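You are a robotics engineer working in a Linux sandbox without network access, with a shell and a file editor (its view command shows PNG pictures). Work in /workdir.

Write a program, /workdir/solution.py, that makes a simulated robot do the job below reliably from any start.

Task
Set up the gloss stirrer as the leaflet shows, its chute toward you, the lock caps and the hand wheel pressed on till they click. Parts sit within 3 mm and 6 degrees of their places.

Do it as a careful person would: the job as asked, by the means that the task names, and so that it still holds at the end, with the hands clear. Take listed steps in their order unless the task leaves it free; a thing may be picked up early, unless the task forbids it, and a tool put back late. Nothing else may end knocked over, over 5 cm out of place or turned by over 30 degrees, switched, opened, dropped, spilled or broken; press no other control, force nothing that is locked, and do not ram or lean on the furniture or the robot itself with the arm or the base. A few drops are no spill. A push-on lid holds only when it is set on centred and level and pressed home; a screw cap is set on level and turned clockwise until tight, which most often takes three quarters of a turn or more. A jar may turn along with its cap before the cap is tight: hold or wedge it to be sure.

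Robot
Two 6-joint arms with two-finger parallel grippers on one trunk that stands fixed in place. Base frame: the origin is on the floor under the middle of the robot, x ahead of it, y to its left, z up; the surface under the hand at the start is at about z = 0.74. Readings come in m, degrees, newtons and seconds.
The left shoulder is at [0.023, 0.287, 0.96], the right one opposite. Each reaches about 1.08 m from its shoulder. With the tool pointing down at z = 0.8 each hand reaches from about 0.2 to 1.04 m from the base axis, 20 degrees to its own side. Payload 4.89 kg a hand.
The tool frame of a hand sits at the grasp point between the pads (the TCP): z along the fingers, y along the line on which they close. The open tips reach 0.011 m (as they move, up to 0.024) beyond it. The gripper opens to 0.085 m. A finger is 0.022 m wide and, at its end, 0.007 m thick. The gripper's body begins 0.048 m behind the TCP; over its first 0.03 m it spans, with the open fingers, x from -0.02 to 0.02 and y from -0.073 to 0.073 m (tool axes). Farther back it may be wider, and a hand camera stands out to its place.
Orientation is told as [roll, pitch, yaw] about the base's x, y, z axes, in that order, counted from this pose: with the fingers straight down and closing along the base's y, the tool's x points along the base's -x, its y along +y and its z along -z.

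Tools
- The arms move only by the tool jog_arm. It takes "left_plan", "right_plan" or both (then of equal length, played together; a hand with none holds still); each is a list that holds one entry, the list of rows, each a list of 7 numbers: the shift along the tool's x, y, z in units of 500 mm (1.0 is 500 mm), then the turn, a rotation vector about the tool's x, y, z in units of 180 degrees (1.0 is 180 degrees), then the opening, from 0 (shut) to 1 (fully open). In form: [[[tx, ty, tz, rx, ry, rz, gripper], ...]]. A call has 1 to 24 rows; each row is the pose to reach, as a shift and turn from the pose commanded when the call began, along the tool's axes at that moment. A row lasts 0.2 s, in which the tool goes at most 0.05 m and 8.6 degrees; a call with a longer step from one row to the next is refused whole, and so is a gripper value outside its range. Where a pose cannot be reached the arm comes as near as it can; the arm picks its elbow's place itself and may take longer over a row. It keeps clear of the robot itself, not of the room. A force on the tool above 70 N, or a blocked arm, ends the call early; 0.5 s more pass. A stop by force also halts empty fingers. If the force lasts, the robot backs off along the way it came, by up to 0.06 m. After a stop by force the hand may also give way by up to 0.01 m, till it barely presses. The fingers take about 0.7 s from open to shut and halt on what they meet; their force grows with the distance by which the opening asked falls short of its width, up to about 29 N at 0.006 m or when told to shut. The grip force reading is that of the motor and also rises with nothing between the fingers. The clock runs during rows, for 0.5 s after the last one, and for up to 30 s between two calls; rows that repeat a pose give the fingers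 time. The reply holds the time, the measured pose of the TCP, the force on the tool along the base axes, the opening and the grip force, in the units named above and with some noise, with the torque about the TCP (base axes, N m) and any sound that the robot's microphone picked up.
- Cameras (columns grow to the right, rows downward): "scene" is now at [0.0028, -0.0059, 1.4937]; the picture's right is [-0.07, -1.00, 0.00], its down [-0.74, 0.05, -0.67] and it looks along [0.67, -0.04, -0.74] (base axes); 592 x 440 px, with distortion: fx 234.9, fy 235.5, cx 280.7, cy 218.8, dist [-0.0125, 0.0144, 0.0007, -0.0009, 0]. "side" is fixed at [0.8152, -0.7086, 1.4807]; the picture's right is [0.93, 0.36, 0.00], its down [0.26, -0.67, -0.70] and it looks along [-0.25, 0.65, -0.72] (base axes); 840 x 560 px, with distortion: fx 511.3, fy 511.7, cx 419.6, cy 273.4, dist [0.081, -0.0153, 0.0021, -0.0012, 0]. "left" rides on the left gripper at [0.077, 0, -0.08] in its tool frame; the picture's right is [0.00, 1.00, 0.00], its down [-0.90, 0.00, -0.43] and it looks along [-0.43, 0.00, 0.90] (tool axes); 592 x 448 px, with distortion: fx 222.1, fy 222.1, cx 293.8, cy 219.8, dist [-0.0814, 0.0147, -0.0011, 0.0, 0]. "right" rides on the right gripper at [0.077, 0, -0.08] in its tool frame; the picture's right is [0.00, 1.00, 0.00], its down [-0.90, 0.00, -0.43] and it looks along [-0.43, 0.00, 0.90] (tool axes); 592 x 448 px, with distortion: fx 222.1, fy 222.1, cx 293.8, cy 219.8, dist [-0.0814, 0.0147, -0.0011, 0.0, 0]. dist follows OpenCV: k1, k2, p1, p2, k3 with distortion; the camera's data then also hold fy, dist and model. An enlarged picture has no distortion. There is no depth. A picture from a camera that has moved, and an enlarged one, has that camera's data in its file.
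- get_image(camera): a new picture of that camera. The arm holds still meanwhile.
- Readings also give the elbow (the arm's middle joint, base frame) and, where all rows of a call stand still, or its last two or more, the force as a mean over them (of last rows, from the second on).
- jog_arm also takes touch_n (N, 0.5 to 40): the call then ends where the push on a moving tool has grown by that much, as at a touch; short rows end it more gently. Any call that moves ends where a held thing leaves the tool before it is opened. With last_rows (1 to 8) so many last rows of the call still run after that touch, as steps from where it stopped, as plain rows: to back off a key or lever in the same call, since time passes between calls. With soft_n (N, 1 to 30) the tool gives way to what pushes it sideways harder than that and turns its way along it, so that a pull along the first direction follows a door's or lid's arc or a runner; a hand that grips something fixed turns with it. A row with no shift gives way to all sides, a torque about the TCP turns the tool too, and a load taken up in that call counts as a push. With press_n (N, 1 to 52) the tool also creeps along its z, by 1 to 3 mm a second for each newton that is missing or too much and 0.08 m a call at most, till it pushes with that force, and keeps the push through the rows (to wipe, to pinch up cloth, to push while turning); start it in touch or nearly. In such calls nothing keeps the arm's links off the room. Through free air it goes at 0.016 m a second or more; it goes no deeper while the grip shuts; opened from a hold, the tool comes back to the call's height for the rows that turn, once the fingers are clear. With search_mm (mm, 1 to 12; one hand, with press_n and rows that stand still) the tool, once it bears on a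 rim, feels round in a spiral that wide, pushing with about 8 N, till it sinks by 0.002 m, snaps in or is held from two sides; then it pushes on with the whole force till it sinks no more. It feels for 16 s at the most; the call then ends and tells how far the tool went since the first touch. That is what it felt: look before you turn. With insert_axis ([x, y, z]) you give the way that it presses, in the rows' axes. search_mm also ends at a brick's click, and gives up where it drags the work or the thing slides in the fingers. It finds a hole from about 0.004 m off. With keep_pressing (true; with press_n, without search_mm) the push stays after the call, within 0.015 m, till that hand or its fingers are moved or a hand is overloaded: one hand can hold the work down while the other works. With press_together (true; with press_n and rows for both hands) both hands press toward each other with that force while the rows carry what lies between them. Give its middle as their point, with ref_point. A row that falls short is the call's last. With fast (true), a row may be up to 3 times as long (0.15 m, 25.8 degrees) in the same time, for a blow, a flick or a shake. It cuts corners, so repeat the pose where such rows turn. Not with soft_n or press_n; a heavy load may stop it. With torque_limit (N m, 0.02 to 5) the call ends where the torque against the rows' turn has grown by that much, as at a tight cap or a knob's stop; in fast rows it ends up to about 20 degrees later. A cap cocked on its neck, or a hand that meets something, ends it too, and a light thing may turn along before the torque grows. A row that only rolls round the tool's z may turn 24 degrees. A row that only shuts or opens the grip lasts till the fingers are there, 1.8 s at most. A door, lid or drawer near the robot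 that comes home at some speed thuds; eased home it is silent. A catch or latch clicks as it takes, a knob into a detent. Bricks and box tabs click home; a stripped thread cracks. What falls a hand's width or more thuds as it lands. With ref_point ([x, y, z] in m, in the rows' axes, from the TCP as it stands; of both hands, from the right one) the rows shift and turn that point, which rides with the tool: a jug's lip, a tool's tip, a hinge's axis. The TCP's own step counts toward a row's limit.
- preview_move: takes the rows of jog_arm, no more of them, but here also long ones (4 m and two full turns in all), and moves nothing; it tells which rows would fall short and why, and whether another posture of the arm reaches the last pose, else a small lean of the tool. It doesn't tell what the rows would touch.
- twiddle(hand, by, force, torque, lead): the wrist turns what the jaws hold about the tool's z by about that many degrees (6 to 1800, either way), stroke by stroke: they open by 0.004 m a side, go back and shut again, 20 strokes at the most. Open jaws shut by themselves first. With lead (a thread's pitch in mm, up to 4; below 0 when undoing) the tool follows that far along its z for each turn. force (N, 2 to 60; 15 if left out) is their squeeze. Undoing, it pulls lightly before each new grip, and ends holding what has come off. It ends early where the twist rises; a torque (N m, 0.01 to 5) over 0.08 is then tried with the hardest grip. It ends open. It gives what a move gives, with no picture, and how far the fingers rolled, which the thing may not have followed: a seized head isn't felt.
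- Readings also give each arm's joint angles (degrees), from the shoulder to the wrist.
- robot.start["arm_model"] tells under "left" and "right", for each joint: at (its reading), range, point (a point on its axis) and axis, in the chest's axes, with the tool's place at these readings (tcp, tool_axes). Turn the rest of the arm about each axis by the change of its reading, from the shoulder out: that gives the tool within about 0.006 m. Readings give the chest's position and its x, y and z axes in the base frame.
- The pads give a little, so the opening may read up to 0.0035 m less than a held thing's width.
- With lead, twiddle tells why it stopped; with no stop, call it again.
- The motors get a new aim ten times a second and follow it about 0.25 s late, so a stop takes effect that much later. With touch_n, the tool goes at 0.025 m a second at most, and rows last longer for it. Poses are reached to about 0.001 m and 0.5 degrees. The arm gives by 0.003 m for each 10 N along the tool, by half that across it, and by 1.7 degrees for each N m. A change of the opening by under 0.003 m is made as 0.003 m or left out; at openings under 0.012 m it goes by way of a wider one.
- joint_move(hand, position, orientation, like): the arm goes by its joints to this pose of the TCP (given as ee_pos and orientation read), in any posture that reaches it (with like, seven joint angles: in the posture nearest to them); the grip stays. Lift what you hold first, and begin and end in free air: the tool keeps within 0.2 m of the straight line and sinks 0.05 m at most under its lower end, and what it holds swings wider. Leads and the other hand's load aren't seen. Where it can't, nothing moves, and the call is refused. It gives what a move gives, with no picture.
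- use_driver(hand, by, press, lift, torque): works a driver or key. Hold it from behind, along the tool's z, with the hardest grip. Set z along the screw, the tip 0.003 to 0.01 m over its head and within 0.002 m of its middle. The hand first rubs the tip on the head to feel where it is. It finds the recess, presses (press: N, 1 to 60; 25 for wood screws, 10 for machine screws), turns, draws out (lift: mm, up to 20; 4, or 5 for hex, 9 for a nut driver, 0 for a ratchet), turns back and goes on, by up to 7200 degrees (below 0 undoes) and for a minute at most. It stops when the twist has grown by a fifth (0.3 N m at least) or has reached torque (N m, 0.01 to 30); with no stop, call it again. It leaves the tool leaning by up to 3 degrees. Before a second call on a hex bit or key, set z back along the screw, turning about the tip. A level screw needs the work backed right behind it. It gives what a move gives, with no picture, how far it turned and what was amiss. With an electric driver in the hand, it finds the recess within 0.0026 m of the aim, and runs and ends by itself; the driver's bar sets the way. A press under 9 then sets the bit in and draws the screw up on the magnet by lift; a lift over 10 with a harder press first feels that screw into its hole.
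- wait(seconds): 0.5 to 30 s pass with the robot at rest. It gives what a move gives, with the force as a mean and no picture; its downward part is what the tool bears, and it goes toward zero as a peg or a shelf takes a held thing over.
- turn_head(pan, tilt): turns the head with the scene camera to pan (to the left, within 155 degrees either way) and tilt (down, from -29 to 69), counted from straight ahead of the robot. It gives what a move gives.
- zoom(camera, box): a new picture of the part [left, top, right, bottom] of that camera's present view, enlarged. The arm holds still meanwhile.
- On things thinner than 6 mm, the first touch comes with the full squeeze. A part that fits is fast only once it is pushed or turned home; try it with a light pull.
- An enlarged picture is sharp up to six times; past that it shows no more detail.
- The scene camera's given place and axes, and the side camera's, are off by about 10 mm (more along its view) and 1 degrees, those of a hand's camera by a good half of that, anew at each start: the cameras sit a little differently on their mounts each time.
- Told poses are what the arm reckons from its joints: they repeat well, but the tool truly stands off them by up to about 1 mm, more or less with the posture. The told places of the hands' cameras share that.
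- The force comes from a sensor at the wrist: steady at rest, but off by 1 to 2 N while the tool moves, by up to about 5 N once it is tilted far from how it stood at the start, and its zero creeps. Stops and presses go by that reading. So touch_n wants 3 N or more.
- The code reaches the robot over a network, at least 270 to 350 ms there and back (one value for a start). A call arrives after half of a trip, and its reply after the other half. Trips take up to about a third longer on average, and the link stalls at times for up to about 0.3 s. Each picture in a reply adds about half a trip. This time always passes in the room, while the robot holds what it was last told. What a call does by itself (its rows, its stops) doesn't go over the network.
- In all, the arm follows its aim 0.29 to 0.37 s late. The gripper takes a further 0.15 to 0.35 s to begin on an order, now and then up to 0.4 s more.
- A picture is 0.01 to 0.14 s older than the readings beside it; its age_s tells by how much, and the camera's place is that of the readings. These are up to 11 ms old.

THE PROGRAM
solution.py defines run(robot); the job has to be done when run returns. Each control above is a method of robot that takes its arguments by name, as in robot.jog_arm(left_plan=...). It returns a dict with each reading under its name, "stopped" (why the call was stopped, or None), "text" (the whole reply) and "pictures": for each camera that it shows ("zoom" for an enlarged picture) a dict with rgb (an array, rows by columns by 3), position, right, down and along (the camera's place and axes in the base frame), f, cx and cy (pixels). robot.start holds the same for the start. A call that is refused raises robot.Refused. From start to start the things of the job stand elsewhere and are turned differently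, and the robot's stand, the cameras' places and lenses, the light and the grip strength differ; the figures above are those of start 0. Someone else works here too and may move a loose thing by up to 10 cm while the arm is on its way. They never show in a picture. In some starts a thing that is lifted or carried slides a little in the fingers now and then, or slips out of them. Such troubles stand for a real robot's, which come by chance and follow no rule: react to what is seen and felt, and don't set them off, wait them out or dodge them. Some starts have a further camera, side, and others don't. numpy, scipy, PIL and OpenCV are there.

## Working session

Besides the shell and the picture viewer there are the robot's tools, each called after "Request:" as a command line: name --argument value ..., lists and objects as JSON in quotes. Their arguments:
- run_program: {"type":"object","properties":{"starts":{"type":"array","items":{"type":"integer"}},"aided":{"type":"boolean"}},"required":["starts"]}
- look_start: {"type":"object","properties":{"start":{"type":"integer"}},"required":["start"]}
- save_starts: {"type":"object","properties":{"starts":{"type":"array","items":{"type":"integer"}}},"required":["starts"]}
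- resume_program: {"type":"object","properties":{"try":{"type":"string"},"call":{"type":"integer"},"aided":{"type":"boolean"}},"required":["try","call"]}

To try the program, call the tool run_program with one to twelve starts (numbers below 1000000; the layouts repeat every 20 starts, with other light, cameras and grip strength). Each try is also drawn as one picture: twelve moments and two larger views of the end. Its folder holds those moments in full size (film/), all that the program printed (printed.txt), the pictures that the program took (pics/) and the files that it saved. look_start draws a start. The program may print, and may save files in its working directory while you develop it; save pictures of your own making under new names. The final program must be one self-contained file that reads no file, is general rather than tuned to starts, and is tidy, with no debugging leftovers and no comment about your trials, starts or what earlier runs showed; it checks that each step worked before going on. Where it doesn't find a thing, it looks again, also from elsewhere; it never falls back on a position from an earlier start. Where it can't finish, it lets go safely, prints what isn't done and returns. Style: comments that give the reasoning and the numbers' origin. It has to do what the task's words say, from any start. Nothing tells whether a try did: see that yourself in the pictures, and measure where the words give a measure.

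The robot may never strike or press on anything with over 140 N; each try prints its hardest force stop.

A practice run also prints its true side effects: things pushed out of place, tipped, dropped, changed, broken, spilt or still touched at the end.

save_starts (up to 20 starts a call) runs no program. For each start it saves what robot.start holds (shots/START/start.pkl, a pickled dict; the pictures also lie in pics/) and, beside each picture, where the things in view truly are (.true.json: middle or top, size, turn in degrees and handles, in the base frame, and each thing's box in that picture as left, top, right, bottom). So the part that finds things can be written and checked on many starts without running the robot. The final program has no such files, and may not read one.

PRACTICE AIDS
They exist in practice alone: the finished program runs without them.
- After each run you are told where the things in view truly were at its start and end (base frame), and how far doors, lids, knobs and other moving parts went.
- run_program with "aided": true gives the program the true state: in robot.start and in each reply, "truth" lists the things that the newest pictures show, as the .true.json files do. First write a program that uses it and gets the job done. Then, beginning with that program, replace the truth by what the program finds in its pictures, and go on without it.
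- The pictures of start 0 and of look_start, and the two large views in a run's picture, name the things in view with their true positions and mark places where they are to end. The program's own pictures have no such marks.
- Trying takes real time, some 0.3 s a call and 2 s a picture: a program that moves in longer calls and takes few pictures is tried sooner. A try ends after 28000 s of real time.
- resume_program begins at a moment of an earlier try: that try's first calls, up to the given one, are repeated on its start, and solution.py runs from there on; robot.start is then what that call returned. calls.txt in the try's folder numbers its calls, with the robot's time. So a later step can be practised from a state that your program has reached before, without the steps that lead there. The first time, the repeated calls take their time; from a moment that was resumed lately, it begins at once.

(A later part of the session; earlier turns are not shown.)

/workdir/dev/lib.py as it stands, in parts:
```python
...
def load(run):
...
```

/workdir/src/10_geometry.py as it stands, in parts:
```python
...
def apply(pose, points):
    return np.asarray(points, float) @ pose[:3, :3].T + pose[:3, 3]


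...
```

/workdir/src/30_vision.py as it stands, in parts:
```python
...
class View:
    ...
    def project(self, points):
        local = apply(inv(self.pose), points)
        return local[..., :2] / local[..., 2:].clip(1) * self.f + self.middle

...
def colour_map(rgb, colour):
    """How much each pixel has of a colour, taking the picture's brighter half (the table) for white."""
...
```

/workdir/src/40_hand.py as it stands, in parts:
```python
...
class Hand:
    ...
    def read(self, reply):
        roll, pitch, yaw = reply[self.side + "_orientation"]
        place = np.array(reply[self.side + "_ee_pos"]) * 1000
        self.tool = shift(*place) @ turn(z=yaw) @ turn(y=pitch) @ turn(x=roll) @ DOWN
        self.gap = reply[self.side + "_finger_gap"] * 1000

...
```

View /workdir/start0/pics/000_scene.png

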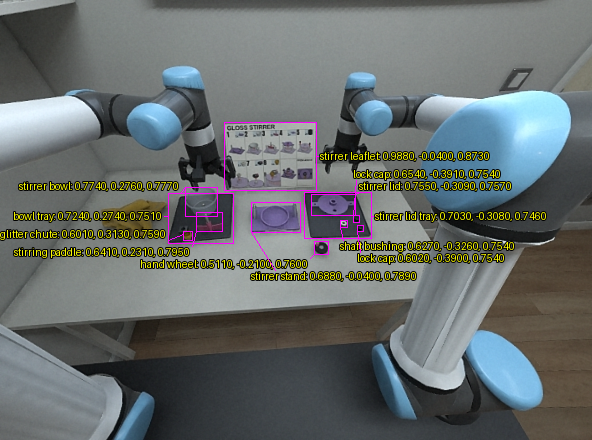

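View /workdir/start0/pics/000_side.png

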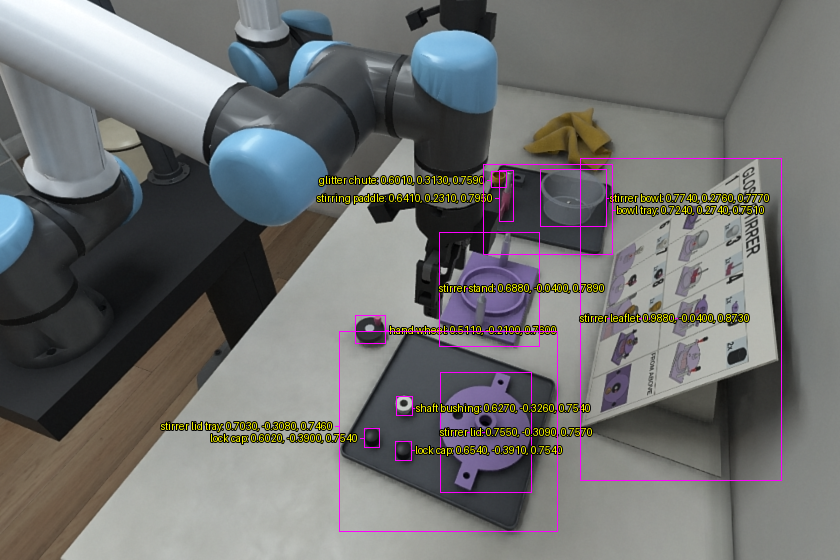

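```bash
cd /workdir && cat > dev/t7.py <<'EOF'
exec(open('/workdir/dev/lib.py').read())
COL={'STAND':'purple','LID':'purple','PADDLE':'pink','CHUTE':'yellow'}
for run in ('010_start0','011_start22','011_start26','011_start34'):
    out=[]
    for n,r in load(run).items():
        if r['name'] in COL and r['radius'] in (15,8):
            v=r['v']; mask=np.zeros(v.rgb.shape[:2],np.uint8)
            hull=cv2.convexHull(v.project(apply(r['fit'],r['shape'].points)).astype(np.int32)); cv2.fillConvexPoly(mask,hull,1)
            d=cv2.distanceTransform(1-mask,cv2.DIST_L2,3); w=np.sqrt(mask.sum())
            ring=(d>0.1*w)&(d<0.35*w)
            c=colour_map(v.smooth,COL[r['name']])>0.05
            out.append('%d %s q%.2f in%.2f out%.2f'%(n,r['name'],r['q'],c[mask>0].mean(),c[ring].mean()))
    print(run,' | '.join(out))
EOF
python3 dev/t7.py; python3 - <<'EOF'
import json,glob
for k in range(20):
    t=json.load(open(glob.glob('/workdir/shots/%d/pics/*scene*.true.json'%k)[0]))
    t=t if isinstance(t,list) else t.get('things',t)
    if k==0: print(t[0])
    print(k,' '.join('%s(%.0f,%.0f,%.0f|%s)'%(x['name'].split()[-1][:5],*[1000*c for c in x.get('centre',x.get('top'))],x.get('yaw_deg',x.get('turn',''))) for x in t if x['name'].split()[-1] in ('paddle','chute','tray','wheel','bowl','lid')))
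EOF
```

```text
010_start0 1 STAND q0.84 in0.92 out0.01 | 2 STAND q0.78 in0.93 out0.01 | 11 PADDLE q0.81 in0.57 out0.00 | 12 PADDLE q0.91 in0.50 out0.00 | 13 CHUTE q0.80 in0.96 out0.00 | 14 CHUTE q0.84 in0.93 out0.00 | 21 LID q0.94 in0.91 out0.00 | 22 LID q0.93 in0.88 out0.00 | 34 STAND q0.84 in0.57 out0.03 | 37 PADDLE q0.91 in0.45 out0.00 | 44 LID q0.98 in0.85 out0.00 | 46 STAND q0.79 in0.28 out0.30 | 51 LID q0.87 in0.83 out0.01 | 58 LID q0.87 in0.87 out0.01 | 65 LID q0.86 in0.85 out0.00 | 72 LID q0.87 in0.83 out0.06 | 77 CHUTE q0.87 in0.96 out0.00 | 79 LID q0.95 in0.73 out0.03
011_start22 1 STAND q0.88 in0.92 out0.01 | 2 STAND q0.88 in0.92 out0.01 | 11 PADDLE q0.78 in0.58 out0.00 | 12 PADDLE q0.88 in0.51 out0.00 | 13 CHUTE q0.82 in0.96 out0.00 | 14 CHUTE q0.85 in0.98 out0.00 | 21 LID q0.93 in0.92 out0.00 | 22 LID q0.90 in0.88 out0.00 | 32 STAND q0.83 in0.60 out0.03 | 36 PADDLE q0.83 in0.40 out0.00 | 41 LID q0.96 in0.87 out0.00 | 42 STAND q0.81 in0.21 out0.30 | 45 STAND q0.83 in0.21 out0.30 | 47 STAND q0.81 in0.21 out0.30 | 49 STAND q0.80 in0.21 out0.30 | 51 STAND q0.82 in0.21 out0.30 | 53 STAND q0.82 in0.22 out0.30 | 55 STAND q0.82 in0.21 out0.30
011_start26 1 STAND q0.61 in0.86 out0.01 | 2 STAND q0.54 in0.87 out0.01 | 3 STAND q0.30 in0.60 out0.08 | 4 STAND q0.27 in0.00 out0.00 | 5 STAND q0.26 in0.56 out0.15 | 6 STAND q0.26 in0.19 out0.21 | 7 STAND q0.26 in0.48 out0.17 | 8 STAND q0.63 in0.77 out0.05 | 9 STAND q0.50 in0.78 out0.04 | 10 STAND q0.37 in0.63 out0.03 | 11 STAND q0.35 in0.03 out0.03 | 12 STAND q0.23 in0.00 out0.00 | 13 STAND q0.30 in0.00 out0.00 | 14 STAND q0.32 in0.37 out0.28 | 15 STAND q0.77 in0.90 out0.00 | 16 STAND q0.82 in0.91 out0.00 | 25 PADDLE q0.78 in0.59 out0.00 | 26 PADDLE q0.89 in0.52 out0.00 | 27 CHUTE q0.63 in0.95 out0.00 | 28 CHUTE q0.62 in0.97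 out0.00 | 29 CHUTE q0.73 in0.00 out0.00 | 30 CHUTE q0.44 in0.85 out0.41 | 31 CHUTE q0.67 in0.00 out0.00 | 32 CHUTE q0.60 in0.83 out0.55 | 33 CHUTE q0.47 in0.80 out0.59 | 40 LID q0.95 in0.92 out0.00 | 41 LID q0.92 in0.89 out0.00 | 53 STAND q0.84 in0.56 out0.00 | 57 PADDLE q0.87 in0.39 out0.00 | 62 LID q0.98 in0.87 out0.00 | 63 STAND q0.79 in0.27 out0.27 | 65 STAND q0.79 in0.26 out0.27 | 67 STAND q0.79 in0.27 out0.27 | 69 STAND q0.78 in0.26 out0.27 | 72 STAND q0.79 in0.25 out0.27 | 75 STAND q0.78 in0.25 out0.27 | 78 STAND q0.78 in0.26 out0.28
011_start34 1 STAND q0.94 in0.91 out0.01 | 2 STAND q0.92 in0.92 out0.01 | 11 PADDLE q0.80 in0.58 out0.00 | 12 PADDLE q0.90 in0.49 out0.00 | 13 CHUTE q0.89 in0.98 out0.00 | 14 CHUTE q0.93 in0.99 out0.00 | 21 LID q0.95 in0.91 out0.00 | 22 LID q0.91 in0.88 out0.00 | 37 STAND q0.91 in0.48 out0.01 | 41 PADDLE q0.89 in0.35 out0.00 | 46 LID q0.97 in0.86 out0.00 | 47 STAND q0.79 in0.21 out0.22 | 71 CHUTE q0.84 in0.97 out0.00 | 73 CHUTE q0.85 in0.95 out0.00
{'name': 'stirrer bowl', 'centre': [0.774, 0.276, 0.777], 'size': [0.137, 0.137, 0.066], 'yaw': -88.0, 'tilt': 0, 'foot_top_z': [0.744, 0.81], 'box': [185, 187, 217, 216]}
0 bowl(774,276,777|) paddl(641,231,795|) lid(755,-309,757|) chute(601,313,759|) wheel(511,-210,760|) tray(703,-308,746|) tray(724,274,751|)
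1 bowl(666,318,777|) paddl(531,281,795|) lid(715,-217,757|) chute(569,467,755|) wheel(443,-109,760|) tray(616,319,751|) tray(663,-218,746|)
2 bowl(718,265,777|) paddl(582,227,795|) lid(715,-252,757|) chute(553,335,757|) wheel(427,-145,760|) tray(668,265,751|) tray(663,-258,746|)
3 bowl(676,255,777|) paddl(539,222,795|) lid(655,-305,757|) chute(490,211,767|) wheel(460,-118,760|) tray(603,-301,746|) tray(626,258,751|)
4 bowl(724,300,777|) paddl(591,254,795|) lid(704,-262,757|) chute(699,190,759|) wheel(436,-194,760|) tray(674,297,751|) tray(652,-263,746|)
5 bowl(737,216,777|) paddl(598,193,795|) lid(761,-361,757|) chute(612,368,757|) wheel(608,-287,764|) tray(687,222,751|) tray(709,-354,746|)
6 bowl(765,161,777|) paddl(628,126,795|) lid(755,-374,757|) chute(683,356,755|) wheel(613,-288,764|) tray(703,-369,746|) tray(715,163,751|)
7 bowl(769,219,777|) paddl(639,165,795|) lid(811,-322,757|) chute(701,352,753|) wheel(536,-140,760|) tray(759,-321,746|) tray(719,214,751|)
8 bowl(614,237,777|) paddl(477,206,795|) lid(656,-327,757|) chute(573,381,755|) wheel(363,-233,760|) tray(564,240,751|) tray(604,-322,746|)
9 bowl(719,293,777|) paddl(589,239,795|) lid(760,-260,757|) chute(703,397,757|) wheel(486,-145,760|) tray(670,288,751|) tray(708,-260,746|)
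10 bowl(647,391,777|) paddl(518,334,795|) lid(666,-205,757|) chute(521,515,755|) wheel(503,-126,764|) tray(597,385,751|) tray(615,-199,746|)
11 bowl(655,287,777|) paddl(530,223,795|) lid(665,-267,757|) chute(488,181,767|) wheel(422,-158,760|) tray(613,-267,746|) tray(606,278,751|)
12 bowl(751,229,777|) paddl(613,200,795|) lid(760,-310,757|) chute(590,337,759|) wheel(519,-151,760|) tray(708,-310,746|) tray(701,233,751|)
13 bowl(652,263,777|) paddl(529,195,795|) lid(664,-330,757|) chute(488,373,755|) wheel(391,-215,760|) tray(603,252,751|) tray(612,-330,746|)
14 bowl(704,208,777|) paddl(571,163,795|) lid(697,-315,757|) chute(551,309,757|) wheel(526,-219,764|) tray(654,206,751|) tray(645,-315,746|)
15 bowl(658,355,777|) paddl(527,303,795|) lid(664,-201,757|) chute(502,256,757|) wheel(376,-114,760|) tray(609,351,751|) tray(612,-201,746|)
16 bowl(710,191,777|) paddl(578,142,795|) lid(711,-416,757|) chute(514,96,753|) wheel(460,-283,760|) tray(660,-406,746|) tray(660,187,751|)
17 bowl(636,353,777|) paddl(509,293,795|) lid(652,-247,757|) chute(583,241,759|) wheel(537,-145,764|) tray(587,345,751|) tray(600,-243,746|)
18 bowl(745,340,777|) paddl(614,290,795|) lid(760,-201,757|) chute(593,439,759|) wheel(515,-153,760|) tray(708,-203,746|) tray(695,336,751|)
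19 bowl(632,322,777|) paddl(492,322,795|) lid(664,-210,757|) chute(589,485,755|) wheel(389,-66,760|) tray(612,-208,746|) tray(585,336,751|)
```

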